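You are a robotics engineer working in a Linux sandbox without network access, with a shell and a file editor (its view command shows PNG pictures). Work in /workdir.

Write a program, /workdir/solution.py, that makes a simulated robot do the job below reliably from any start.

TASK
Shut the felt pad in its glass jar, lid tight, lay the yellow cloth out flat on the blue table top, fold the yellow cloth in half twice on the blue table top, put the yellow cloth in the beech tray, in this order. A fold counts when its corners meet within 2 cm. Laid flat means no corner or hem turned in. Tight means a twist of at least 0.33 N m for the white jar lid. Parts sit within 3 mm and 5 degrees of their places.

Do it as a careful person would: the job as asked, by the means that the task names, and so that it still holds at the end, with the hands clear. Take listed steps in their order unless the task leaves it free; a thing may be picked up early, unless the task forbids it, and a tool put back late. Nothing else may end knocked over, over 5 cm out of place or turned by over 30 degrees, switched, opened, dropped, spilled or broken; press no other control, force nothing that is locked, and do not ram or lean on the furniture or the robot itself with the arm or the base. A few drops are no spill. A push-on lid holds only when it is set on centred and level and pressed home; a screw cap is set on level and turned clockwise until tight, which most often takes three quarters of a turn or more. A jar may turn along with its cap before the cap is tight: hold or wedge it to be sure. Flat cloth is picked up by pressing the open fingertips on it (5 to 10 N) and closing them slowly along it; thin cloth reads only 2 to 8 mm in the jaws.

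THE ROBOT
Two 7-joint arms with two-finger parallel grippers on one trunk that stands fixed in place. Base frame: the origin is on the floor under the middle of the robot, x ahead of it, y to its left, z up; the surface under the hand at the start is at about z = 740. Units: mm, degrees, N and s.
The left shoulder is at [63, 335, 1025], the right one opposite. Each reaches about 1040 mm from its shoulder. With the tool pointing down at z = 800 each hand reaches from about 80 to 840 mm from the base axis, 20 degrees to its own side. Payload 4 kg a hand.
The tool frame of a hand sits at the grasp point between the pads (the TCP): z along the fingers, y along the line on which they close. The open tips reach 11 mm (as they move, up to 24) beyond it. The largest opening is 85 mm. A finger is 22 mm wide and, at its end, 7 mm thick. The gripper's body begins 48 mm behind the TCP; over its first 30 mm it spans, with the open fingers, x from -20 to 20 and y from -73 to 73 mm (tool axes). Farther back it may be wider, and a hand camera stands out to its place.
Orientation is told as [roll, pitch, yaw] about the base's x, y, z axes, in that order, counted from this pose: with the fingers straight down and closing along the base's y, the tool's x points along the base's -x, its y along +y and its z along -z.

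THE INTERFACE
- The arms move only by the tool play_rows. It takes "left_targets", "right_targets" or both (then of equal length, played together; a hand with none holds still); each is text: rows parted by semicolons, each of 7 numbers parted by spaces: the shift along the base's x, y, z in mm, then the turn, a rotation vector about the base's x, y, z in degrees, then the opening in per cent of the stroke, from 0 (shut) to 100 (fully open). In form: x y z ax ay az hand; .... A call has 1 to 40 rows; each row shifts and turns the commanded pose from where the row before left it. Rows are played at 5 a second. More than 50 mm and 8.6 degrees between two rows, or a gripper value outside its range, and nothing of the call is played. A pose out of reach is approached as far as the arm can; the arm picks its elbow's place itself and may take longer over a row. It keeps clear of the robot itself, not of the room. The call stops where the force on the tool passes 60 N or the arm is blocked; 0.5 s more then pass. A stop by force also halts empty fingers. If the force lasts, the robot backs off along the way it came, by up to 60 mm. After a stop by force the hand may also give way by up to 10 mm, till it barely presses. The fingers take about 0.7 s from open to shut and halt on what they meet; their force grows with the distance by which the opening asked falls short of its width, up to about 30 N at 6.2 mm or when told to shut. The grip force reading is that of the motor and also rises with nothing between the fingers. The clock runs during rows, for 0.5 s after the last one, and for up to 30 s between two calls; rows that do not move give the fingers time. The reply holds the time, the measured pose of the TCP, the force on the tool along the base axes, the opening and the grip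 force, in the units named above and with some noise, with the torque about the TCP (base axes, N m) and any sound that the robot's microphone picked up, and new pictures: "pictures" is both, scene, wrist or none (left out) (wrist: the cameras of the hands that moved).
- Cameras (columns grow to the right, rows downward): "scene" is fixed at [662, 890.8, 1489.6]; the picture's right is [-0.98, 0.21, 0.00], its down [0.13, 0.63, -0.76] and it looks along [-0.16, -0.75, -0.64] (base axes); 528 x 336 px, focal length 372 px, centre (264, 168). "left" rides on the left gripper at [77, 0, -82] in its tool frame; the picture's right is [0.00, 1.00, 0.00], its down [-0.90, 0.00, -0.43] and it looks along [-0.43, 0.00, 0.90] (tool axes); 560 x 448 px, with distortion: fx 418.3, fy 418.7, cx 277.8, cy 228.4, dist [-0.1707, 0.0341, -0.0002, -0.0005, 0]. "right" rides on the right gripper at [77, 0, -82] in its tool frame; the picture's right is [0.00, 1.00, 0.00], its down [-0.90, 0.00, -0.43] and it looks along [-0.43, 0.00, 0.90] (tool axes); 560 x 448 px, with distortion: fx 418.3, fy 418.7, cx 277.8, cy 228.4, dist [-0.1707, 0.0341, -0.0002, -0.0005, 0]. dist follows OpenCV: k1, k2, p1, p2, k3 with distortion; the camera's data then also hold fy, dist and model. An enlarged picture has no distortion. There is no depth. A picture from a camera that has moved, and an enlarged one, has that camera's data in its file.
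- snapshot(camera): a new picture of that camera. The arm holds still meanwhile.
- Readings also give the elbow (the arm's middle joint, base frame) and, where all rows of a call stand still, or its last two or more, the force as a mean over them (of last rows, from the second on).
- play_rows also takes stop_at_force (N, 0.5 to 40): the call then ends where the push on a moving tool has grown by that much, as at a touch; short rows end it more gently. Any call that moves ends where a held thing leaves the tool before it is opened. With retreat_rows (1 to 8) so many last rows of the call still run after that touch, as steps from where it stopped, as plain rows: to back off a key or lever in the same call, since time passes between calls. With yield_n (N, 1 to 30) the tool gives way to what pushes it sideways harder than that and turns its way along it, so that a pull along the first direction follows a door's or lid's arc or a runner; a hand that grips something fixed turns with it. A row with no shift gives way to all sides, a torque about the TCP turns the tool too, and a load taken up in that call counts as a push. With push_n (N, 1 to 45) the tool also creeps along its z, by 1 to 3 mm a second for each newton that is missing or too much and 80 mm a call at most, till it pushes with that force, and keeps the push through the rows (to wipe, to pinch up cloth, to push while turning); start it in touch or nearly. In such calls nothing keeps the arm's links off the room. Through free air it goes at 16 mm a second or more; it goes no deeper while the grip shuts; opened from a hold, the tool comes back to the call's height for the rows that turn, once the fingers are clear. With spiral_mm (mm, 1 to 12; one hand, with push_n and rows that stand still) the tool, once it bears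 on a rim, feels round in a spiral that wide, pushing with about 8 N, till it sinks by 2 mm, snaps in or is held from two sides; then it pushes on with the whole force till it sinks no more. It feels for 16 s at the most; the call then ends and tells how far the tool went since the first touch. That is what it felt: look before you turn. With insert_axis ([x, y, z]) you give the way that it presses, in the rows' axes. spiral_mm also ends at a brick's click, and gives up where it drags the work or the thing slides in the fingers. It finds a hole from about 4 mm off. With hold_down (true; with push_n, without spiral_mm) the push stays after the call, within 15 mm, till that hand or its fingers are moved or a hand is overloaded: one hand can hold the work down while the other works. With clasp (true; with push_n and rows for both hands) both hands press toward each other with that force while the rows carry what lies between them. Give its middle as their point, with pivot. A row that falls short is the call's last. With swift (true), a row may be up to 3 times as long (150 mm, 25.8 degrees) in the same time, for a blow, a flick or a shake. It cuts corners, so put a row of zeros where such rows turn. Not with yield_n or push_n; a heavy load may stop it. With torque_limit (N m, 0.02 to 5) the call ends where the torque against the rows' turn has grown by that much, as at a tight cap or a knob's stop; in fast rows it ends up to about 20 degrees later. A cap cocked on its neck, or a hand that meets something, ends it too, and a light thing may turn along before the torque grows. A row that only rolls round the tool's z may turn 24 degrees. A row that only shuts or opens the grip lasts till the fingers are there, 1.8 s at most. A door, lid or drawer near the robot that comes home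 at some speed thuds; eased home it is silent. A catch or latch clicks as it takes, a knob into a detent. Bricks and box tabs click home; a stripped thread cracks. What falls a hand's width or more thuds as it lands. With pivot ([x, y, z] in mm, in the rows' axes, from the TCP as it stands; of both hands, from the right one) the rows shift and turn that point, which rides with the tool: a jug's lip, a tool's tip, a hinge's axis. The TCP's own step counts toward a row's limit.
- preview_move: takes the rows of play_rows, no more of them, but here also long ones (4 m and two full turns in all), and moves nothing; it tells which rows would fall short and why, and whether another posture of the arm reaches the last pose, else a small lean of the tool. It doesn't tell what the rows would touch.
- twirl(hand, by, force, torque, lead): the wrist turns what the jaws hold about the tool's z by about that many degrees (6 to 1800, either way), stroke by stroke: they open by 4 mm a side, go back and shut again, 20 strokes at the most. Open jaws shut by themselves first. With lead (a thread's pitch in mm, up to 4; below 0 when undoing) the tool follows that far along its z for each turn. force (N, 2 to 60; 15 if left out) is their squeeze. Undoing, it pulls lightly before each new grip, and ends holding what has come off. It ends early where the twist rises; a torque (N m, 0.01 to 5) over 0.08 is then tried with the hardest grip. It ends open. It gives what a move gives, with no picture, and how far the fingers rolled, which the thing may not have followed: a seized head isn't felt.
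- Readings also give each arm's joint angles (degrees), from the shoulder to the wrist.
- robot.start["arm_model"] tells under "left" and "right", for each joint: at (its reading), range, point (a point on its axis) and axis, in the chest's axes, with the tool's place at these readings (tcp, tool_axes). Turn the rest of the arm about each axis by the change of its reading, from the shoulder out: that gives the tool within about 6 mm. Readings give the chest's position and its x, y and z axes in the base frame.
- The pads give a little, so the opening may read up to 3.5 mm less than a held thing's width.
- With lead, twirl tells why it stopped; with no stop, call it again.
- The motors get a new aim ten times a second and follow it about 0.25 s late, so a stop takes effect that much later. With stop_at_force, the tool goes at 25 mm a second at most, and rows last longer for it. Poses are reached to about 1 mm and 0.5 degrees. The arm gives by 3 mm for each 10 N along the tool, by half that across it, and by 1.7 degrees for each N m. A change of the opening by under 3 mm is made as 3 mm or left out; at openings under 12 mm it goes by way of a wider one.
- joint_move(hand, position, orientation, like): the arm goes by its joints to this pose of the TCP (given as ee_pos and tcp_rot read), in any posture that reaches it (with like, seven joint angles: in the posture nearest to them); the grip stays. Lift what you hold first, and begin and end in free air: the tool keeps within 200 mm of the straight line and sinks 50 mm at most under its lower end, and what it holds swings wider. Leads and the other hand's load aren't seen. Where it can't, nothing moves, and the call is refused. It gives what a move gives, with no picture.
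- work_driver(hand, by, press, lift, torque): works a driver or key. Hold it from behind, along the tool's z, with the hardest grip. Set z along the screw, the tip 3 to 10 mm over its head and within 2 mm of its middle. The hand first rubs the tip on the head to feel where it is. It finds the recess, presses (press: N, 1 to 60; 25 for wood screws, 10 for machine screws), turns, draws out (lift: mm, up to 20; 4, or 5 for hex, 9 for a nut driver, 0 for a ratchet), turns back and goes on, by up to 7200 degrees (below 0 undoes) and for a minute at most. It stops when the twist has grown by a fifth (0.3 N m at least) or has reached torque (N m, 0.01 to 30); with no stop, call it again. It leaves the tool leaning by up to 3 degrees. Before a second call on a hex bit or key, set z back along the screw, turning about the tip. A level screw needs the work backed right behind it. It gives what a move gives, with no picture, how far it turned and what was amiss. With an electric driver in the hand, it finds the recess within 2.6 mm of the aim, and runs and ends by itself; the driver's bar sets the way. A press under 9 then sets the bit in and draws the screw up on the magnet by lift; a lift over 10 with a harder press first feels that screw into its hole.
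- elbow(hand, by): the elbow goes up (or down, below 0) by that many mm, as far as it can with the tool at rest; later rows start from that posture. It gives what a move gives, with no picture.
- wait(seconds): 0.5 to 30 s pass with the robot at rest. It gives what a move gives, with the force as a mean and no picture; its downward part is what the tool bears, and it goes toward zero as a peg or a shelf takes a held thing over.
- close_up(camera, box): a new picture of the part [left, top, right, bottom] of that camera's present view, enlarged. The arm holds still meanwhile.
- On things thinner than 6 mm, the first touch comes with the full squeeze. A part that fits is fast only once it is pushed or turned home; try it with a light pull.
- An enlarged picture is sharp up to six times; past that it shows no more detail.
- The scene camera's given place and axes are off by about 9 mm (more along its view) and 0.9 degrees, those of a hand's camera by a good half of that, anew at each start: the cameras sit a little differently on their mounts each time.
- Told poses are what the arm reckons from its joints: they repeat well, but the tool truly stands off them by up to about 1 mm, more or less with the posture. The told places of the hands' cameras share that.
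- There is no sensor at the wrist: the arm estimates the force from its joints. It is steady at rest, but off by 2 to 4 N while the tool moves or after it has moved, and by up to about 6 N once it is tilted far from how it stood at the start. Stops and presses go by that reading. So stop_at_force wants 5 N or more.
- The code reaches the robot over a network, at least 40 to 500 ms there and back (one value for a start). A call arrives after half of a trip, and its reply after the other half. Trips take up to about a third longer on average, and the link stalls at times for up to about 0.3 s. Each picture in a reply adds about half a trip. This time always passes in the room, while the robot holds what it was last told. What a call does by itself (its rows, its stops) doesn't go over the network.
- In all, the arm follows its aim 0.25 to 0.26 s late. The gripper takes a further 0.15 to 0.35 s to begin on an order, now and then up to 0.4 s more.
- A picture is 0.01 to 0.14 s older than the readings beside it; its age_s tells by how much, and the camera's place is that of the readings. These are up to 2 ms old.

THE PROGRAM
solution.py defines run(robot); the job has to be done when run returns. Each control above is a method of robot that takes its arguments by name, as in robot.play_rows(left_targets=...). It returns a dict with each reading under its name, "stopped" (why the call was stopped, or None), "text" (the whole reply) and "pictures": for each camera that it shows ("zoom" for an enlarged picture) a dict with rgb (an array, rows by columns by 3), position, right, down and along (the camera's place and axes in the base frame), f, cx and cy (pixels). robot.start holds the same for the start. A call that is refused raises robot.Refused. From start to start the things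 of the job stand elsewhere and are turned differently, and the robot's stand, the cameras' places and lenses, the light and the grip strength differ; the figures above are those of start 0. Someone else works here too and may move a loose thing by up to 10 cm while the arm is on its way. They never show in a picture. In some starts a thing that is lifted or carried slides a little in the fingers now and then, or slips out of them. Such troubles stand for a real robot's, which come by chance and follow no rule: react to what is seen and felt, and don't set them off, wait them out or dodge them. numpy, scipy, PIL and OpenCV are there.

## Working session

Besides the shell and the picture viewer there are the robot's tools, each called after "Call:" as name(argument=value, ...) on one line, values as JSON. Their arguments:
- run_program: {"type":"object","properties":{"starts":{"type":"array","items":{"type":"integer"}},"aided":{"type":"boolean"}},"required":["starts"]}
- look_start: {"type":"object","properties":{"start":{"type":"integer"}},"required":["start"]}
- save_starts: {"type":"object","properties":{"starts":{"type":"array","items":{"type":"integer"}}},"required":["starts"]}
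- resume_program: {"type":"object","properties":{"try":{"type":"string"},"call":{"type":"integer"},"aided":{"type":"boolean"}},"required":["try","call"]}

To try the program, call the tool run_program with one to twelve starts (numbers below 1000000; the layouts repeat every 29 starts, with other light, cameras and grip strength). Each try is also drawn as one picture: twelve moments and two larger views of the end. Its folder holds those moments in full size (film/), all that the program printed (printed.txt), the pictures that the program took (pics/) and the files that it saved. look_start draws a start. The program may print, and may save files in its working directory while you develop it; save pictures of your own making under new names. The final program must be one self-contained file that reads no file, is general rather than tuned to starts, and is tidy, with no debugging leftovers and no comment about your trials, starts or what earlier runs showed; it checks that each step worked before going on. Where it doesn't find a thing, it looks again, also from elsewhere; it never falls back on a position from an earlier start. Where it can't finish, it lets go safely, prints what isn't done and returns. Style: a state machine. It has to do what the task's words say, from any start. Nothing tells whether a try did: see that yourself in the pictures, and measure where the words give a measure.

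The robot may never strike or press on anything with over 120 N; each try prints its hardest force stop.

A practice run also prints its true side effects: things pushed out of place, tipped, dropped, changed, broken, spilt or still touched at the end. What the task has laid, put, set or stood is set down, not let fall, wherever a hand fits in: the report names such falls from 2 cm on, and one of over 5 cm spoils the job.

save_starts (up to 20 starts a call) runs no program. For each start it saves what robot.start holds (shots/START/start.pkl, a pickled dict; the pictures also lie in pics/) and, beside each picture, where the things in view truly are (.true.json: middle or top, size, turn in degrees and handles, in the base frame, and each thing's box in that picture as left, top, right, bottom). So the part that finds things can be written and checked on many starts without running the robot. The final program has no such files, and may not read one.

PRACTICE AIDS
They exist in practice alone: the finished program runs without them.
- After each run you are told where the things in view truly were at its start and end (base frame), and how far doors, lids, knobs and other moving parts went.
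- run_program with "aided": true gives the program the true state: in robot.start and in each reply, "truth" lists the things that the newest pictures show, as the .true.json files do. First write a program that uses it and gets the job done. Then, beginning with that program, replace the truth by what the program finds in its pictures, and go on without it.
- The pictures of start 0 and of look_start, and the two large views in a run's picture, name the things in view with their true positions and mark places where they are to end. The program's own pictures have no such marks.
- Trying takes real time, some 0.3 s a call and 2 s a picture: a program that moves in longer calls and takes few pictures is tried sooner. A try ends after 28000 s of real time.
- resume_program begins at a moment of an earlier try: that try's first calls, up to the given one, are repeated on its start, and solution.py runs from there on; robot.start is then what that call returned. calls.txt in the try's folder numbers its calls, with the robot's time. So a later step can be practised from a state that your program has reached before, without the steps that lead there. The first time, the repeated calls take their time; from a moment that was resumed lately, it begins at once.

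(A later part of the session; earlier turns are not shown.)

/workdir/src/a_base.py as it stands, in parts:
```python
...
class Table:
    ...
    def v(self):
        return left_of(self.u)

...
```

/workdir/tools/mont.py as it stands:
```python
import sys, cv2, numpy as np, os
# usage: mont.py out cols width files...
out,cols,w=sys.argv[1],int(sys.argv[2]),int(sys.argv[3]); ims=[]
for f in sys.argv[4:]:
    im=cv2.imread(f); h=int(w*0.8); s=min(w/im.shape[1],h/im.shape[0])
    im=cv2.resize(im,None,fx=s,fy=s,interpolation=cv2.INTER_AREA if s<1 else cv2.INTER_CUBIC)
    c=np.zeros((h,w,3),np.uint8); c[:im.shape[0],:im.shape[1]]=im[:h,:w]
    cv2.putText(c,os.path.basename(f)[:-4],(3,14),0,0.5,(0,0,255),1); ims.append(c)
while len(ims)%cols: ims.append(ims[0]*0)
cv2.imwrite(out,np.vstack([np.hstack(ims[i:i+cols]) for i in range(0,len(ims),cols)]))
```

View /workdir/out/m.png

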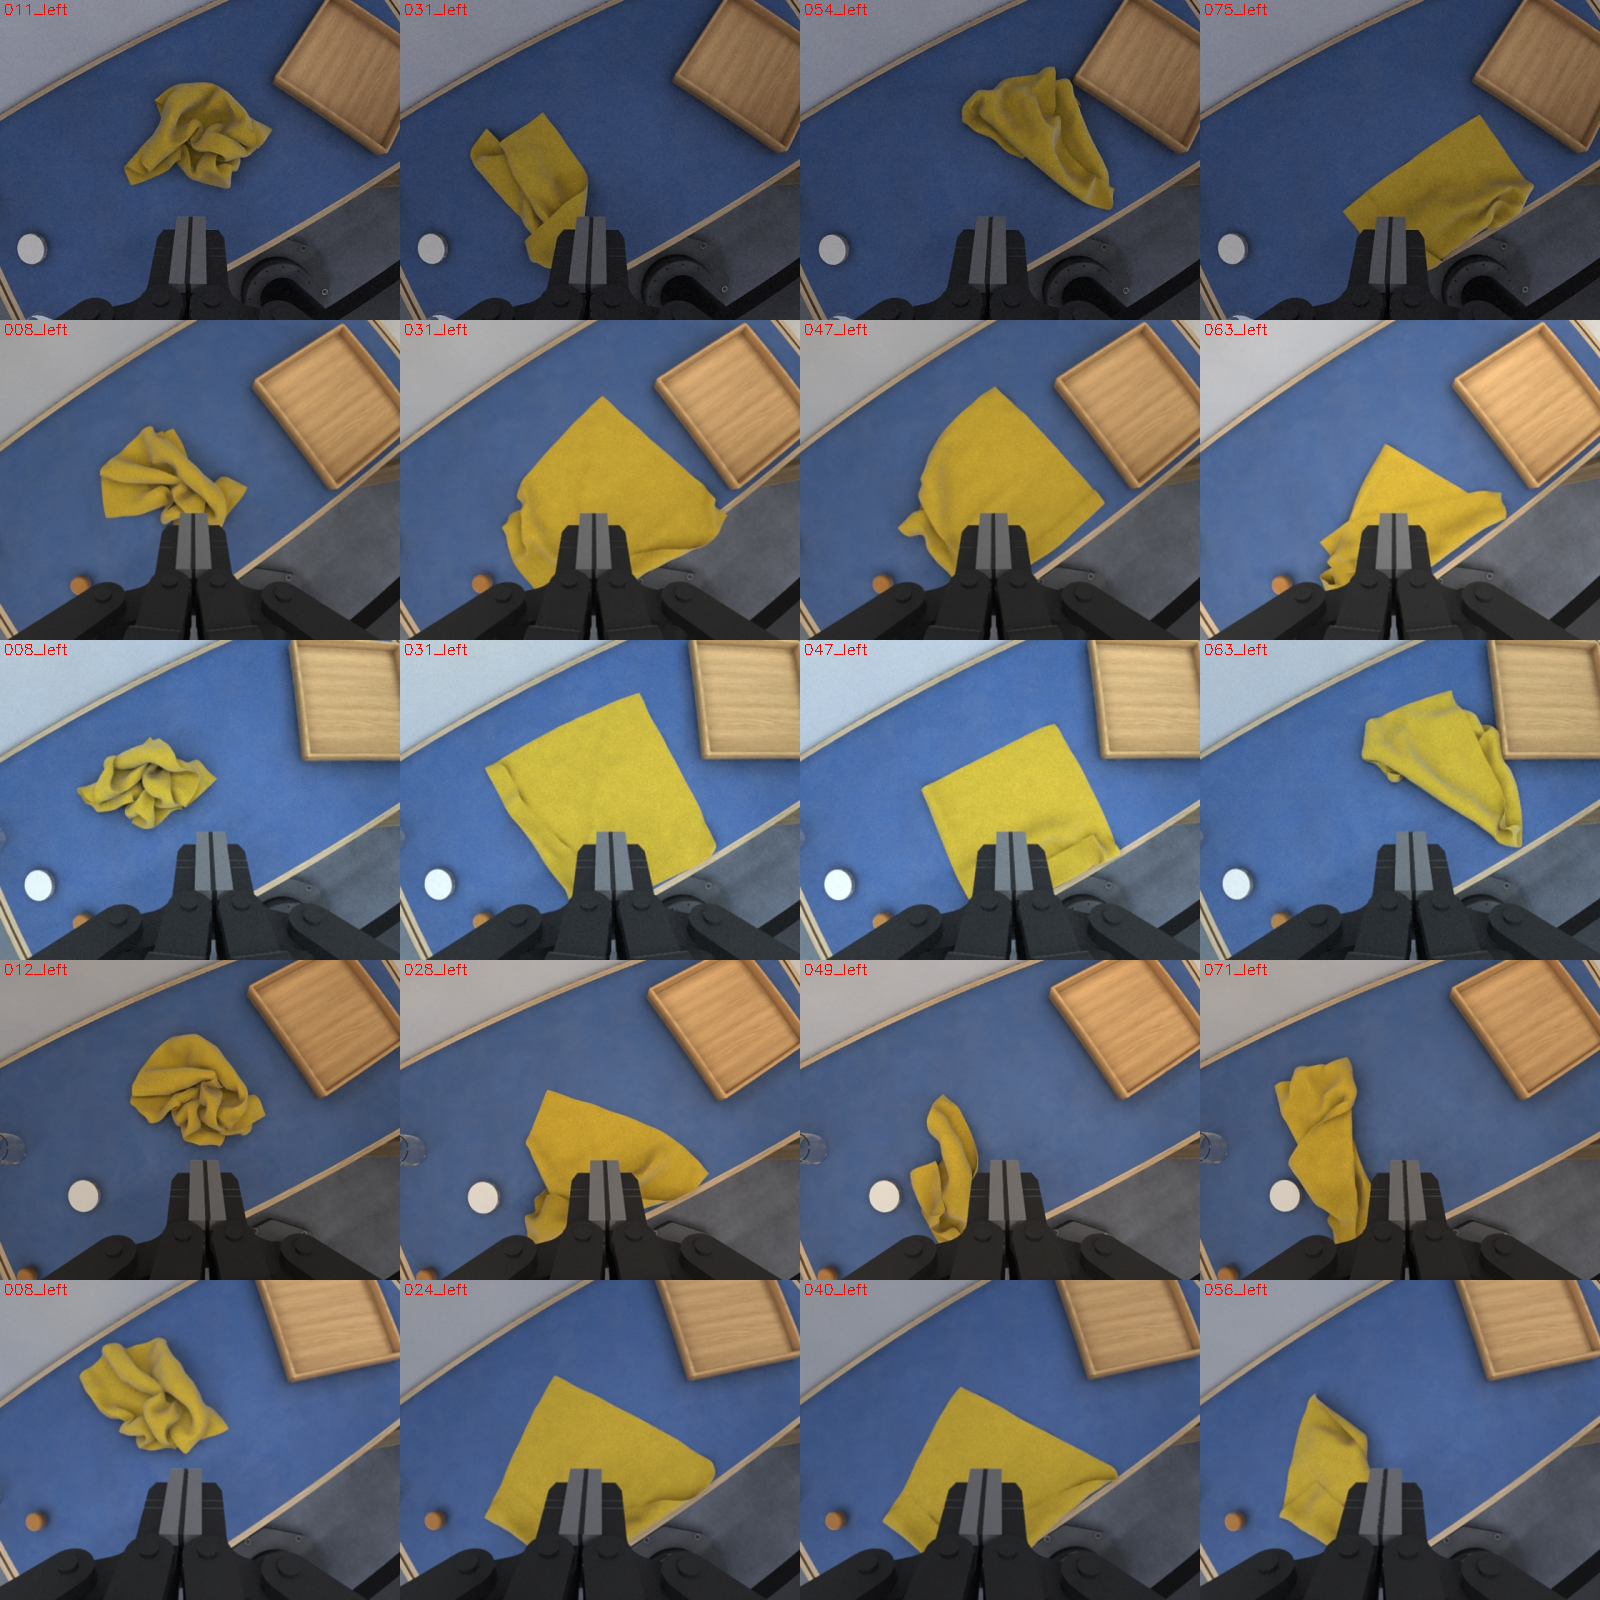

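```bash
cd /workdir; cat src/exp2.py | cut -c1-220; grep -h "CLOTH\|^style\|^VAR" runs/015_start*/log.txt | cut -c1-170 | head -70
```

```text
def look(A,T,side,xy,tag,height=600):
    a=azimuth(side,xy); cam=at(xy-ray(a)*170,TOP+height)
    for tilt in (32,38,44,50):
        P=Pose(cam,a,ray(a)*tilt); P=P.shifted(-P.axes@np.array([77,0,-82.]))
        if T.allows(side,P): break
    A.go({side:[Step(P,gap=85)]},pictures='both')
    return tcloth(A.robot,tag)
def pinch_pose(T,side,xy,close,w):
    best=None
    for h in (bearing(close)+90,bearing(close)-90):
        t=ray(h) if ray(h)@ray(azimuth(side,xy))>0 else -ray(h)
        P=T.reach(side,at(xy,TOP+26),h,t,most=45)
        if P is None: continue
        z=P.axes[:,2]; tl=np.radians(norm(P.lean))
        P=replace(P,p=at(xy,TOP+1+11*np.sin(tl))-z*tip_length(w))
        cost=norm(P.lean)+abs(wrap(h-azimuth(side,xy)))*0.1
        if T.allows(side,P) and (best is None or cost<best[0]): best=(cost,P)
def pinch(A,T,spots,w,push=7):
    P={}
    for s,(xy,d) in spots.items():
        for k in (0,20,-20,45,-45,70,-70,90):
            dd=ray(bearing(d)+k); P[s]=pinch_pose(T,s,xy,dd,w)
            if P[s]: spots[s]=(xy,dd); break
    A.go({s:[Step(P[s].raised(90),gap=w),Step(P[s].raised(15))] for s in P})
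    A.play({s:[Step(P[s].raised(2),speed=60)] for s in P},stop_at_force=8)
    A.play({s:[Step(rows=3)] for s in P},push_n=push)
    A.play({s:[Step(A.pose(s).shifted(at(spots[s][1]*(w-14)/2,tip_length(14)-tip_length(w))),gap=14,rows=6,ramp=True),Step(gap=0,rows=2)] for s in P},push_n=push,pictures='wrist')
    return all(A.gap(s)>1.3 for s in P)
def release(A,T,outs,w,press,extra=0):
    A.play({s:[Step(rows=4)] for s in outs},push_n=press)
    A.play({s:[Step(A.pose(s).shifted(at(outs[s]*w/2,tip_length(w)-24)),gap=w,rows=6,ramp=True),Step(A.pose(s).shifted(at(outs[s]*(w/2+extra),tip_length(w)-24)),rows=2)] for s in outs},push_n=press)
    A.play({s:[Step(A.pose(s).raised(90))] for s in outs},pictures='wrist')
def flat_pose(T,s,xy,z,h):
    t=ray(h) if ray(h)@ray(azimuth(s,xy))>0 else -ray(h)
    P=T.reach(s,at(xy,z),h)
    if P is None: raise Trouble(f'no pose {s} {xy} {z} {h}')
    return P
def park(A): A.play({'right':[Step(rest_pose('right'))],'left':[Step(A.pose('left').raised(100))]})
def run(robot):
    robot=Spy(robot); A=Arms(robot)
    for k,v in json.load(open('/workdir/tools/layouts.json'))[str(START%29)].items(): robot.truth.setdefault(k,v)
    T=true_table(robot); V=bearing(T.v)
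    i=(START//29)%12; ang=(0,45,90)[i%3]; w=(50,62)[i//3%2]; inset=(-3,7)[i//6]
    log('PARAM',ang,w,inset)
    for s in SIDES: A.swing(s,rest_pose(s))
    uc=-135; zone=T.point(uc,-30); out={'left':-T.u,'right':T.u}
    p=np.array(robot.truth['glass jar']['centre'][:2]); a=flat_pose(T,'left',p,790,0); b=replace(a,p=at(T.point(-470,150),791))
    A.play({'left':[Step(a.raised(100),gap=80),Step(a),Step(gap=50,rows=3),Step(a.raised(100)),Step(b.raised(100)),Step(b),Step(gap=80,rows=3),Step(b.raised(100))]})
    def corners(q,pair,ang,w,inset):
        a,b=sorted(pair,key=lambda k:T.local(q[k])[0]); o2={}
        for s,k,o in(('left',a,b),('right',b,a)):
            n=(2*k-o)%4; e=unit(q[o][:2]-q[k][:2]); f=unit(q[n][:2]-q[k][:2]); f=unit(f-e*(e@f)); c=q[k][:2]
            o2[s]={0:(c+e*(inset+w/2)+f*9,e),90:(c+f*(inset+w/2)+e*9,f),45:(c+unit(e+f)*(inset+4+w/2),unit(e+f))}[ang]
        return o2
    def carry(sep,H,*pts):
        return {s:[Step(flat_pose(T,s,T.point(uc,v)+out[s]*sep/2,z,H[s]),speed=sp) for v,z,sp in pts] for s in SIDES}
    def stretch(H,sep0,v):
        A.play({s:[Step(A.pose(s).raised(60))] for s in SIDES})
        A.play(carry(sep0,H,(v,1170,230)))
        A.play(carry(420,H,(v,1170,14)),stop_at_force=5,pictures='scene')
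        sep=norm(A.pose('left').p-A.pose('right').p)-3; log('sep',sep); return sep
    H={s:V for s in SIDES}
    q,op=look(A,T,'left',zone,'look0')
    # first lay, sequential pinches
    for s,k in(('left',2),('right',1)):
        for ww in (45,60,70):
            d=unit(q[:,:2].mean(0)-q[k][:2])
            if pinch(A,T,{s:(q[k][:2]+d*(ww/2+8),d)},ww): break
            A.play({s:[Step(A.pose(s).raised(60))]},pictures='wrist'); q,_=tcloth(robot)
        if s=='left':
            p=A.pose(s); A.go({s:[Step(p.raised(40)),Step(T.reach(s,p.p+at(-T.u*110,60),p.heading))]},pictures='scene'); q,_=tcloth(robot)
    sep=stretch(H,220,190)
    A.play(carry(sep,H,(190,1130,120),(-165,790,150),(-195,767,60)))
    release(A,T,out,50,4,10); park(A)
    for it in range(4):
        q,op=look(A,T,'left',zone,f'look{it+1}')
        fold=op>0.95 and it>0
        away=not fold and it%2==0
        pair=max([(k,(k+1)%4) for k in range(4)],key=lambda p:sum(T.local(q[k])[1] for k in p)*(1 if away else -1))
        sp=corners(q,pair,ang,w,inset)
        if not pinch(A,T,sp,w):
            log('FAILED PINCH'); release(A,T,{s:-sp[s][1] for s in SIDES},w,4); park(A); continue
        H={s:A.pose(s).heading for s in SIDES}; P={s:A.pose(s) for s in SIDES}
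        ed=P['right'].p[:2]-P['left'].p[:2]; turn=wrap(bearing(T.u)-bearing(ed)); H={s:H[s]+turn for s in SIDES}
        outs={s:-ray(bearing(sp[s][1])+turn) for s in SIDES}
        other=[k for k in range(4) if k not in pair]
        f=left_of(unit(ed)); mid=(P['left'].p[:2]+P['right'].p[:2])/2
        L=abs((q[other,:2].mean(0)-mid)@f); e0=abs((q[list(pair),:2].mean(0)-mid)@f); log('L',L,e0,'sep0',norm(ed))
        if fold:
            sep=norm(ed); A.play({s:[Step(A.pose(s).raised(60))] for s in SIDES})
            A.play(carry(sep,H,(-100,1100,230),(-250,1170,200),(-250,960,200),(-80,800,200),(-205+L,785,150)),pictures='scene'); tcloth(robot,'flipped')
            A.play(carry(sep,H,(-205+L*.6,890,150),(-205+L*.4,890,150),(-205+e0+25,795,150),(-205+e0,769,60)),pictures='scene'); tcloth(robot,'folded, held')
            release(A,T,outs,w,4); park(A); look(A,T,'left',zone,'fold1'); return
        sep=stretch(H,norm(ed)-10,-250 if away else 190)
        if away: A.play(carry(sep,H,(-250,960,200),(-80,800,200),(140,790,150),(175-e0,767,60)),pictures='scene')
        else: A.play(carry(sep,H,(190,1130,120),(-175+e0,790,150),(-205+e0,767,60)),pictures='scene')
        release(A,T,outs,w,4,5); park(A)
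   CLOTH look0 [[457, 13, 741], [423, -101, 741], [555, -61, 741], [531, 160, 741]] open 0.27 top 823.0 sides [164, 118, 137, 222]
   CLOTH  [[457, 13, 741], [452, -103, 759], [537, 80, 785], [532, 168, 741]] open 0.27 top 819.0 sides [172, 117, 203, 98]
   CLOTH look1 [[521, -130, 741], [294, -79, 741], [277, 281, 756], [621, 234, 743]] open 0.84 top 769.0 sides [377, 232, 360, 347]
   CLOTH look0 [[457, 13, 741], [423, -101, 741], [555, -61, 741], [531, 160, 741]] open 0.27 top 823.0 sides [164, 118, 137, 222]
   CLOTH  [[457, 13, 741], [453, -100, 760], [544, 81, 777], [535, 168, 741]] open 0.25 top 817.0 sides [173, 114, 203, 94]
   CLOTH look1 [[632, -67, 741], [287, -87, 741], [287, 217, 758], [589, 158, 743]] open 0.81 top 770.0 sides [229, 345, 304, 308]
   CLOTH look2 [[660, -21, 746], [366, -8, 741], [363, 258, 741], [675, 210, 742]] open 0.74 top 777.0 sides [231, 294, 266, 315]
   CLOTH look3 [[641, -53, 741], [322, -36, 741], [304, 236, 743], [639, 185, 743]] open 0.8 top 761.0 sides [238, 319, 272, 338]
   CLOTH look4 [[678, -18, 742], [363, -51, 741], [330, 218, 742], [675, 228, 752]] open 0.8 top 765.0 sides [246, 316, 271, 345]
   CLOTH look0 [[457, 13, 741], [423, -101, 741], [555, -61, 741], [531, 160, 741]] open 0.27 top 823.0 sides [164, 118, 137, 222]
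   CLOTH  [[457, 13, 741], [416, -72, 741], [536, 83, 768], [536, 180, 741]] open 0.26 top 813.0 sides [184, 94, 197, 100]
   CLOTH look1 [[447, -130, 741], [300, -88, 747], [280, 183, 748], [592, 192, 743]] open 0.65 top 772.0 sides [353, 153, 271, 312]
   CLOTH look0 [[457, 13, 741], [423, -101, 741], [555, -61, 741], [531, 160, 741]] open 0.27 top 823.0 sides [164, 118, 137, 222]
   CLOTH  [[457, 13, 741], [423, -102, 741], [549, -61, 741], [531, 160, 741]] open 0.27 top 819.0 sides [164, 119, 132, 221]
   CLOTH  [[457, 15, 741], [411, -76, 741], [508, 89, 779], [540, 180, 741]] open 0.24 top 824.0 sides [184, 101, 195, 103]
   CLOTH look1 [[638, -56, 741], [296, -85, 741], [289, 212, 753], [597, 234, 741]] open 0.83 top 776.0 sides [292, 343, 297, 309]
   CLOTH look2 [[684, -47, 742], [343, -60, 741], [334, 200, 748], [684, 251, 743]] open 0.85 top 759.0 sides [298, 341, 260, 353]
   CLOTH look3 [[608, -46, 741], [282, -30, 741], [401, 252, 741], [568, 292, 774]] open 0.71 top 776.0 sides [341, 326, 306, 174]
   CLOTH look4 [[695, -81, 741], [352, -13, 742], [473, 195, 741], [701, 258, 769]] open 0.74 top 775.0 sides [340, 349, 240, 238]
   CLOTH look0 [[457, 13, 741], [423, -101, 741], [555, -61, 741], [531, 160, 741]] open 0.27 top 823.0 sides [164, 118, 137, 222]
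   CLOTH  [[457, 14, 741], [412, -85, 741], [544, 81, 777], [534, 170, 741]] open 0.24 top 821.0 sides [173, 108, 215, 96]
   CLOTH look1 [[472, -132, 741], [300, -100, 741], [281, 194, 757], [598, 219, 743]] open 0.7 top 779.0 sides [372, 174, 295, 318]
   CLOTH look2 [[687, -93, 741], [342, -93, 741], [341, 279, 741], [690, 282, 741]] open 0.99 top 759.0 sides [375, 345, 372, 349]
   CLOTH flipped [[295, -89, 741], [581, -89, 746], [577, 282, 749], [297, 286, 741]] open 0.86 top 777.0 sides [375, 286, 371, 280]
   CLOTH folded, held [[290, -90, 741], [331, -88, 742], [332, 277, 743], [296, 284, 741]] open 0.51 top 770.0 sides [374, 41, 365, 36]
   CLOTH fold1 [[278, -87, 741], [289, -85, 743], [292, 275, 743], [289, 283, 741]] open 0.52 top 764.0 sides [370, 11, 360, 8]
   CLOTH look0 [[457, 13, 741], [423, -101, 741], [555, -61, 741], [531, 160, 741]] open 0.27 top 823.0 sides [164, 118, 137, 222]
   CLOTH  [[457, 13, 741], [451, -105, 764], [542, 79, 787], [532, 162, 741]] open 0.24 top 808.0 sides [166, 120, 206, 95]
   CLOTH look1 [[463, -117, 741], [297, -65, 749], [298, 240, 744], [633, 217, 741]] open 0.76 top 777.0 sides [374, 174, 305, 335]
   CLOTH look2 [[744, -54, 741], [418, -129, 741], [343, 225, 750], [668, 234, 741]] open 0.95 top 757.0 sides [297, 334, 361, 325]
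   CLOTH look0 [[457, 13, 741], [423, -101, 741], [555, -61, 741], [531, 160, 741]] open 0.27 top 823.0 sides [164, 118, 137, 222]
   CLOTH  [[457, 13, 741], [426, -78, 741], [540, 81, 756], [536, 177, 741]] open 0.26 top 810.0 sides [182, 96, 196, 97]
   CLOTH look1 [[659, -73, 741], [313, -110, 744], [292, 182, 746], [623, 298, 751]] open 0.92 top 761.0 sides [372, 347, 292, 350]
   CLOTH look2 [[690, -94, 741], [343, -105, 746], [329, 265, 745], [682, 282, 746]] open 1.0 top 752.0 sides [376, 347, 370, 353]
   CLOTH flipped [[338, -110, 741], [591, -49, 749], [579, 239, 754], [304, 265, 741]] open 0.8 top 784.0 sides [376, 260, 288, 276]
   CLOTH folded, held [[337, -109, 741], [333, -53, 742], [344, 234, 741], [299, 264, 741]] open 0.47 top 769.0 sides [374, 56, 287, 54]
   CLOTH fold1 [[336, -110, 741], [308, -81, 741], [339, 237, 742], [296, 265, 741]] open 0.5 top 762.0 sides [377, 40, 319, 51]
   CLOTH look0 [[457, 13, 741], [423, -101, 741], [555, -61, 741], [531, 160, 741]] open 0.27 top 823.0 sides [164, 118, 137, 222]
   CLOTH look0 [[457, 13, 741], [423, -101, 741], [555, -61, 741], [531, 160, 741]] open 0.27 top 823.0 sides [164, 118, 137, 222]
   CLOTH  [[457, 13, 741], [418, -70, 741], [544, 70, 785], [534, 180, 741]] open 0.26 top 817.0 sides [183, 91, 193, 118]
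   CLOTH look1 [[625, 197, 741], [670, 270, 743], [622, 107, 741], [747, 291, 757]] open 0.19 top 803.0 sides [154, 85, 169, 223]
   CLOTH look0 [[457, 13, 741], [423, -101, 741], [555, -61, 741], [531, 160, 741]] open 0.27 top 823.0 sides [164, 118, 137, 222]
   CLOTH  [[457, 13, 741], [437, -99, 757], [541, 79, 787], [532, 166, 741]] open 0.24 top 816.0 sides [170, 114, 208, 98]
   CLOTH look1 [[616, -108, 741], [295, -88, 741], [289, 254, 760], [630, 268, 743]] open 0.95 top 760.0 sides [376, 321, 342, 341]
   CLOTH look2 [[675, -93, 741], [331, -93, 741], [324, 277, 748], [668, 283, 741]] open 1.0 top 756.0 sides [376, 344, 370, 344]
   CLOTH flipped [[306, -117, 742], [589, -88, 744], [597, 280, 761], [280, 260, 750]] open 0.89 top 777.0 sides [377, 284, 368, 317]
   CLOTH folded, held [[305, -117, 741], [339, -74, 741], [337, 279, 745], [279, 260, 749]] open 0.52 top 767.0 sides [377, 54, 353, 61]
   CLOTH fold1 [[300, -115, 741], [324, -72, 742], [331, 279, 741], [279, 259, 750]] open 0.53 top 765.0 sides [374, 49, 351, 56]
   CLOTH look0 [[457, 13, 741], [423, -101, 741], [555, -61, 741], [531, 160, 741]] open 0.27 top 823.0 sides [164, 118, 137, 222]
   CLOTH  [[457, 13, 741], [438, -90, 750], [539, 82, 771], [536, 180, 741]] open 0.26 top 817.0 sides [184, 105, 200, 102]
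   CLOTH look1 [[497, -108, 741], [319, -49, 741], [292, 217, 752], [618, 240, 743]] open 0.73 top 775.0 sides [368, 187, 267, 326]
   CLOTH look2 [[700, -71, 741], [357, -85, 741], [350, 283, 741], [682, 277, 741]] open 0.97 top 758.0 sides [348, 343, 368, 332]
   CLOTH flipped [[348, -90, 743], [616, -50, 762], [612, 239, 760], [359, 280, 749]] open 0.83 top 780.0 sides [370, 271, 289, 256]
   CLOTH folded, held [[333, -86, 744], [301, -49, 746], [297, 239, 745], [358, 282, 742]] open 0.52 top 766.0 sides [368, 48, 288, 74]
   CLOTH fold1 [[333, -86, 742], [297, -65, 741], [299, 264, 745], [358, 282, 743]] open 0.53 top 759.0 sides [368, 41, 329, 61]
   CLOTH look0 [[457, 13, 741], [423, -101, 741], [555, -61, 741], [531, 160, 741]] open 0.27 top 823.0 sides [164, 118, 137, 222]
   CLOTH  [[457, 14, 741], [412, -86, 741], [546, 81, 779], [534, 175, 741]] open 0.24 top 819.0 sides [178, 109, 217, 102]
   CLOTH look1 [[402, -110, 741], [306, -92, 741], [282, 196, 759], [606, 182, 743]] open 0.65 top 774.0 sides [356, 97, 289, 324]
   CLOTH look2 [[686, -55, 745], [407, -128, 741], [340, 220, 741], [673, 224, 741]] open 0.92 top 769.0 sides [279, 288, 354, 333]
   CLOTH look3 [[687, -54, 750], [404, -76, 741], [336, 225, 741], [671, 274, 741]] open 0.87 top 772.0 sides [328, 283, 308, 338]
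   CLOTH look4 [[672, -28, 741], [384, -55, 741], [343, 236, 741], [675, 212, 741]] open 0.85 top 767.0 sides [240, 289, 293, 332]
```

```bash
cd /workdir; for r in 008_start17 009_start17 011_start14 012_start14 013_start14; do echo == $r; ls runs/$r | tr '\n' ' '; grep -n "push_n\|twirl" runs/$r/solution.py | cut -c1-200 | tail -8; done; cut -c1-260 runs/009_start17/printed.txt | tail -50
```

```text
== 008_start17
calls.txt film film.png log.txt pics printed.txt solution.py 83:        return s.m(h,'close',[dict(n=2),dict(g=0,n=n,ramp=True),dict(n=2)],push_n=push,pictures='wrist')
112:        r=b.m(h,'turn',[dict(dyaw=-80)],push_n=15,pictures='wrist'); show(r)
115:        r=b.m(h,'turn',[dict(dyaw=-80)],push_n=35,torque_limit=0.6,pictures='wrist'); show(r)
== 009_start17
calls.txt film film.png log.txt pics printed.txt solution.py 83:        return s.m(h,'close',[dict(n=2),dict(g=0,n=n,ramp=True),dict(n=2)],push_n=push,pictures='wrist')
100:    r=b.m(h,'press',[dict(n=5)],push_n=45,hold_down=True,pictures='wrist'); show(r)
102:        r=b.m(h,'turn',[dict(dyaw=-20,n=5)],push_n=45,hold_down=True,pictures='wrist'); show(r)
== 011_start14
calls.txt film film.png log.txt pics printed.txt solution.py 83:        return s.m(h,'close',[dict(n=2),dict(g=0,n=n,ramp=True),dict(n=2)],push_n=push,pictures='wrist')
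== 012_start14
calls.txt film film.png log.txt pics printed.txt solution.py 83:        return s.m(h,'close',[dict(n=2),dict(g=0,n=n,ramp=True),dict(n=2)],push_n=push,pictures='wrist')
103:        b.m(h,f'close {op} {push}',[dict(n=4),dict(g=0,n=n,ramp=True),dict(n=2)],push_n=push,pictures='wrist')
106:        b.m(h,'open',[dict(n=3),dict(g=op/0.85,n=n,ramp=True),dict(n=1)],push_n=5)
== 013_start14
calls.txt film film.png log.txt pics printed.txt solution.py 83:        return s.m(h,'close',[dict(n=2),dict(g=0,n=n,ramp=True),dict(n=2)],push_n=push,pictures='wrist')
103:        b.m(h,f'close {op} {push}',[dict(n=4),dict(g=0,n=n,ramp=True),dict(n=2)],push_n=push,pictures='wrist')
106:        b.m(h,'open',[dict(n=3),dict(g=op/0.85,n=n,ramp=True),dict(n=1)],push_n=5)
```

```bash
cd /workdir; sed -n 92,125p runs/008_start17/solution.py | cut -c1-220; cut -c1-230 runs/008_start17/log.txt | tail -42; echo; cut -c1-230 runs/009_start17/log.txt | tail -24
```

```text
def show(r):
    for n in('glass jar','felt pad','white jar lid'):
        t=thing(r,n)
        if t: log('   T',n,t['centre'],t['yaw'],t['tilt'],t['foot_top_z'])
def run(robot):
    b=Bot(robot); h='left'
    J,P,L=[np.array(thing(robot.start,n)['centre']) for n in('glass jar','felt pad','white jar lid')]
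    b.call('joint_move',hand='left',position=[520,330,1020],orientation=[0,0,180],like=[0,35,0,70,0,75,0])
    b.m(h,'jarlook',dict(p=[J[0]-40,J[1],900],yaw=180),pictures='wrist')
    b.call('close_up',camera=h,box=[180,60,380,260])
    b.m(h,'pad',[dict(p=[*P[:2],850],g=60),dict(p=[*P[:2],779]),dict(n=2)],pictures='wrist')
    b.m(h,'grip',[dict(g=33,n=5)],pictures='wrist')
    r=b.m(h,'carry',[dict(d=[0,0,80]),dict(n=1),dict(p=[*J[:2],859]),dict(p=[*J[:2],845]),dict(n=2)],pictures='wrist'); show(r)
    r=b.m(h,'lower',[dict(p=[*J[:2],780],step=4)],stop_at_force=6,pictures='wrist'); show(r)
    r=b.m(h,'open',[dict(g=50,n=4),dict(d=[0,0,80])],pictures='wrist'); show(r)
    b.m(h,'lid',[dict(p=[*L[:2],850],g=95,yaw=180+100),dict(p=[*L[:2],763]),dict(n=2)],pictures='wrist')
    b.m(h,'grip',[dict(g=0,n=6)],pictures='wrist')
    r=b.m(h,'carry',[dict(d=[0,0,80]),dict(n=1),dict(p=[*J[:2],843]),dict(p=[*J[:2],833]),dict(n=2)],pictures='wrist'); show(r)
    r=b.m(h,'lower',[dict(p=[*J[:2],800],step=3)],stop_at_force=6,pictures='wrist'); show(r)
    for i in range(3):
        r=b.m(h,'turn',[dict(dyaw=-80)],push_n=15,pictures='wrist'); show(r)
    r=b.m(h,'back',[dict(g=95,n=4),dict(dyaw=240),dict(g=0,n=6)],pictures='wrist'); show(r)
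    for i in range(3):
        r=b.m(h,'turn',[dict(dyaw=-80)],push_n=35,torque_limit=0.6,pictures='wrist'); show(r)
        if r['stopped']: break
    r=b.m(h,'move',[dict(d=[0,0,15]),dict(p=[740,450,825],lean='auto'),dict(lean=(0,0),n=3)],pictures='wrist'); show(r)
    r=b.m(h,'down',[dict(d=[0,0,-30],step=3)],stop_at_force=6)
    r=b.m(h,'open',[dict(g=100,n=4),dict(d=[0,0,100])],pictures='both'); show(r)
   T glass jar [547.0, 285.0, 770.0] 57.0 0 [740.0, 800.0]
   T felt pad [549.0, 284.0, 758.0] -141.0 0 [746.0, 770.0]
   T white jar lid [547.0, 285.0, 799.0] -55.0 0 [792.0, 806.0]
[14] play_rows turn (11 rows) real 5.6s clock 39.8 stopped=None
     l [548.5, 284.8, 814.5] [-0.2, 0.2, 120.0] F[-0.1, 0.5, 14.3] M[-0.06, 0.22, 0.11] gap 57.5 g 25.4 q [-12, 44, -28, 95, 26, 48, 33]
   T glass jar [549.0, 285.0, 770.0] 54.0 0 [740.0, 800.0]
   T felt pad [550.0, 283.0, 758.0] -145.0 0 [746.0, 770.0]
   T white jar lid [549.0, 285.0, 798.0] -135.0 0 [791.0, 806.0]
[15] play_rows turn (11 rows) real 6.0s clock 42.8 stopped=None
     l [548.9, 284.1, 813.7] [-0.5, -0.9, 40.1] F[3.1, -2.0, 13.8] M[0.09, 0.32, 0.08] gap 57.5 g 25.4 q [-22, 50, -47, 95, 44, 54, 99]
   T glass jar [549.0, 284.0, 770.0] 51.0 0 [740.0, 800.0]
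   T felt pad [550.0, 282.0, 758.0] -147.0 0 [746.0, 770.0]
   T white jar lid [549.0, 284.0, 798.0] 145.0 0 [790.0, 805.0]
[16] play_rows back (43 rows) real 8.5s clock 53.6 stopped=None
     l [546.1, 285.3, 805.7] [1.7, 0.6, -80.1] F[-1.2, 0.9, 4.1] M[-0.24, -0.15, -0.07] gap 58.3 g 25.8 q [18, 40, 18, 98, -16, 42, -91]
[17] play_rows back (43 rows) real 2.0s clock 54.8 stopped=None
     l [546.1, 285.3, 805.7] [1.7, 0.6, -80.1] F[-1.0, 0.7, 4.1] M[-0.2, -0.12, -0.08] gap 58.3 g 25.6 q [18, 40, 18, 98, -16, 42, -91]
   T glass jar [547.0, 283.0, 770.0] 52.0 0 [740.0, 800.0]
   T felt pad [548.0, 282.0, 758.0] -147.0 0 [746.0, 770.0]
   T white jar lid [547.0, 283.0, 798.0] 145.0 0 [791.0, 805.0]
[18] play_rows turn (12 rows) real 4.9s clock 58.0 stopped=None
     l [551.2, 284.5, 795.7] [0.0, 2.2, -160.1] F[-4.4, -1.0, 31.0] M[-0.01, 0.03, 0.01] gap 57.2 g 24.1 q [4, 41, -3, 98, 5, 39, -30]
   T glass jar [549.0, 284.0, 770.0] 48.0 0 [740.0, 800.0]
   T felt pad [551.0, 282.0, 758.0] -149.0 0 [746.0, 770.0]
   T white jar lid [549.0, 284.0, 797.0] 70.0 0 [790.0, 804.0]
[19] play_rows turn (11 rows) real 4.8s clock 60.6 stopped=stopped in row 8 (left hand): the held thing left the tool; the commanded pose is now the measured one
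     l [552.5, 283.6, 783.3] [-2.2, 2.1, 151.7] F[-0.2, 0.5, 1.5] M[-0.06, 0.05, 0.01] gap 58.1 g 25.0 q [-4, 44, -15, 99, 19, 38, 6]
   T glass jar [551.0, 285.0, 770.0] 39.0 0 [740.0, 800.0]
   T felt pad [553.0, 282.0, 758.0] -159.0 0 [746.0, 770.0]
   T white jar lid [551.0, 284.0, 797.0] 25.0 0 [789.0, 804.0]
[20] play_rows move (10 rows) real 5.1s clock 63.5 stopped=None
     l [740.3, 450.2, 825.0] [0.1, 0.2, 151.8] F[-0.7, -0.5, -0.7] M[-0.02, -0.09, 0.09] gap 58.1 g 25.2 q [-15, 67, -17, 36, 16, 79, 33]
   T glass jar [738.0, 451.0, 812.0] 39.0 3 [780.0, 843.0]
   T felt pad [739.0, 448.0, 800.0] -158.0 3 [787.0, 813.0]
   T white jar lid [739.0, 451.0, 838.0] 26.0 3 [830.0, 847.0]
[21] play_rows down (10 rows) real 4.4s clock 66.2 stopped=None
     l [740.2, 450.1, 794.9] [0.1, 0.2, 151.9] F[0.5, -0.3, 0.4] M[0.0, 0.08, 0.09] gap 58.1 g 25.4 q [-15, 68, -17, 38, 16, 75, 32]
[22] play_rows open (7 rows) real 3.4s clock 68.7 stopped=None
     l [739.9, 448.9, 895.3] [0.1, 0.3, 151.8] F[1.2, 0.7, -0.9] M[-0.2, 0.21, 0.08] gap 85.3 g 0.0 q [-14, 64, -17, 28, 15, 88, 34]
   T glass jar [735.0, 453.0, 770.0] 43.0 0 [740.0, 800.0]
   T felt pad [736.0, 449.0, 758.0] -159.0 0 [746.0, 770.0]
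   T white jar lid [735.0, 453.0, 796.0] 30.0 0 [789.0, 803.0]

     | stops so far: 3
   T jar [771.0, 439.0, 770.0] -88.0 0 lid [771.0, 439.0, 796.0] -112.0 0 rel -24.0
[12] play_rows turn (5 rows) real 1.5s clock 96.9 stopped=stopped in row 1 (left hand): the held thing left the tool; the commanded pose is now the measured one
     l [785.0, 459.3, 792.8] [-3.5, 6.1, 142.4] F[-1.5, -1.8, 6.9] M[0.05, 0.14, 0.01] gap 55.9 g 3.1 q [-16, 71, -21, 33, 19, 71, 42]
     | stops so far: 3
   T jar [778.0, 446.0, 770.0] -88.0 0 lid [778.0, 446.0, 796.0] -112.0 0 rel -24.0
[13] play_rows up (1 rows) real 1.9s clock 97.9 stopped=stopped in row 1 (left hand): the held thing left the tool; the commanded pose is now the measured one
     l [783.7, 458.9, 826.8] [-3.4, 5.9, 142.4] F[-0.1, -0.2, 0.2] M[-0.08, -0.06, -0.04] gap 41.3 g 0.9 q [-16, 69, -21, 30, 18, 75, 43]
     | stops so far: 3
   T jar [778.0, 447.0, 770.0] -87.0 0 lid [778.0, 447.0, 796.0] -112.0 0 rel -25.0
[14] play_rows free (5 rows) real 1.6s clock 99.7 stopped=None
     l [783.8, 458.8, 829.4] [-4.9, 4.3, 122.3] F[-0.6, -2.0, 3.2] M[-0.13, 0.0, 0.02] gap 38.3 g 1.5 q [-16, 70, -24, 29, 21, 77, 63]
     | stops so far: 3
[15] play_rows free (5 rows) real 1.6s clock 101.3 stopped=None
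     l [783.3, 458.8, 828.9] [-6.2, 2.4, 102.4] F[-1.7, -1.5, 4.5] M[-0.17, 0.08, 0.03] gap 38.3 g 1.0 q [-17, 70, -26, 30, 23, 76, 82]
     | stops so far: 3
[16] play_rows free (5 rows) real 2.0s clock 103.1 stopped=None
     l [783.1, 460.8, 828.6] [-5.0, 4.3, 122.2] F[-0.8, 2.7, 3.5] M[-0.17, 0.03, -0.09] gap 38.3 g 0.3 q [-16, 70, -23, 30, 20, 76, 63]
     | stops so far: 3
[17] play_rows free (5 rows) real 2.8s clock 104.8 stopped=None
     l [783.0, 460.3, 828.4] [-3.5, 5.7, 142.4] F[-2.2, 1.6, 3.3] M[-0.17, 0.01, -0.14] gap 38.3 g 0.5 q [-16, 69, -20, 30, 17, 76, 43]
     | stops so far: 3
[18] close_up  real 0.9s clock None stopped=None
     | 3.05 times; it has an f, cx and cy of its own
```

```bash
cd /workdir; python - <<'E'
import pickle,json
s=pickle.load(open('shots/0/start.pkl','rb'))
print([k for k in s])
for c,p in s['pictures'].items(): print(c,{k:(v.shape if hasattr(v,'shape') else v) for k,v in p.items()})
print(open('runs/015_start239/pics/'+sorted(__import__('os').listdir('runs/015_start239/pics'))[6]).read())
print(open('shots/0/pics/000_scene.true.json').read()[:2500])
E
python tools/mont.py out/m.png 5 400 $(for i in 0 1 2 3 4 5 6 7 8 9 10 11 12 13 14 15 16 17 18 19 20 21 22 23 24 25 26 27 28; do echo shots/$i/pics/000_scene.png; done)
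```

```text
['stopped', 'text', 'clock', 'left_ee_pos', 'left_tcp_rot', 'left_contact_force', 'left_moment', 'left_finger_gap', 'left_grasp_force', 'left_joint angles', 'left_elbow', 'right_ee_pos', 'right_tcp_rot', 'right_contact_force', 'right_moment', 'right_finger_gap', 'right_grasp_force', 'right_joint angles', 'right_elbow', 'chest position', 'chest axes', 'pictures', 'arm_model']
scene {'position': (3,), 'right': (3,), 'down': (3,), 'along': (3,), 'f': 372.2, 'cx': 264.0, 'cy': 168.0, 'age_s': 0.096, 'rgb': (336, 528, 3)}
right {'position': (3,), 'right': (3,), 'down': (3,), 'along': (3,), 'f': 418.3, 'cx': 277.8, 'cy': 228.4, 'fy': 418.7, 'dist': (5,), 'model': 'radial', 'age_s': 0.103, 'rgb': (448, 560, 3)}
left {'position': (3,), 'right': (3,), 'down': (3,), 'along': (3,), 'f': 418.3, 'cx': 277.8, 'cy': 228.4, 'fy': 418.7, 'dist': (5,), 'model': 'radial', 'age_s': 0.105, 'rgb': (448, 560, 3)}
{"position": [325.4, 182.0, 1340.4], "right": [-0.5102, -0.8601, 0.0017], "down": [-0.8548, 0.5069, -0.1111], "along": [0.0947, -0.0582, -0.9938], "f": 418.3, "cx": 277.8, "cy": 228.4, "fy": 418.7, "dist": [-0.1707, 0.0341, -0.0002, -0.0005, 0], "model": "radial", "age_s": 0.043}
{"time_s": 0.0, "things": [{"name": "glass jar", "centre": [453.0, 191.0, 770.0], "size": [58.0, 58.0, 60.0], "yaw": -68.0, "tilt": 0, "foot_top_z": [740.0, 800.0], "box": [279, 189, 301, 218]}, {"name": "felt pad", "centre": [549.0, 279.0, 752.0], "size": [34.0, 34.0, 24.0], "yaw": -8.0, "tilt": 0, "foot_top_z": [740.0, 764.0], "box": [255, 229, 269, 244]}, {"name": "white jar lid", "centre": [563.0, 424.0, 747.0], "size": [59.0, 58.0, 14.0], "yaw": -176.0, "tilt": 0, "foot_top_z": [740.0, 754.0], "box": [255, 275, 281, 300]}, {"name": "yellow cloth", "centre": [593.0, 35.0, 763.0], "corners": [[489.0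, 34.0, 748.0], [547.0, -93.0, 741.0], [691.0, -13.0, 752.0], [612.0, 189.0, 751.0]], "top_z": 806.0, "own_corners": [[574.0, 23.0, 741.0], [547.0, -93.0, 741.0], [671.0, 83.0, 741.0], [580.0, 193.0, 741.0]], "lies_open": 0.27, "box": [195, 148, 266, 218]}, {"name": "cloth tray", "top": [573.0, -310.0, 746.0], "size": [234.0, 244.0], "yaw": -62.0}, {"name": "beech tray", "centre": [573.0, -310.0, 757.0], "size": [250.0, 260.0, 35.0], "yaw": -62.0, "tilt": 0, "foot_top_z": [740.0, 775.0], "box": [179, 92, 273, 149]}]}
```

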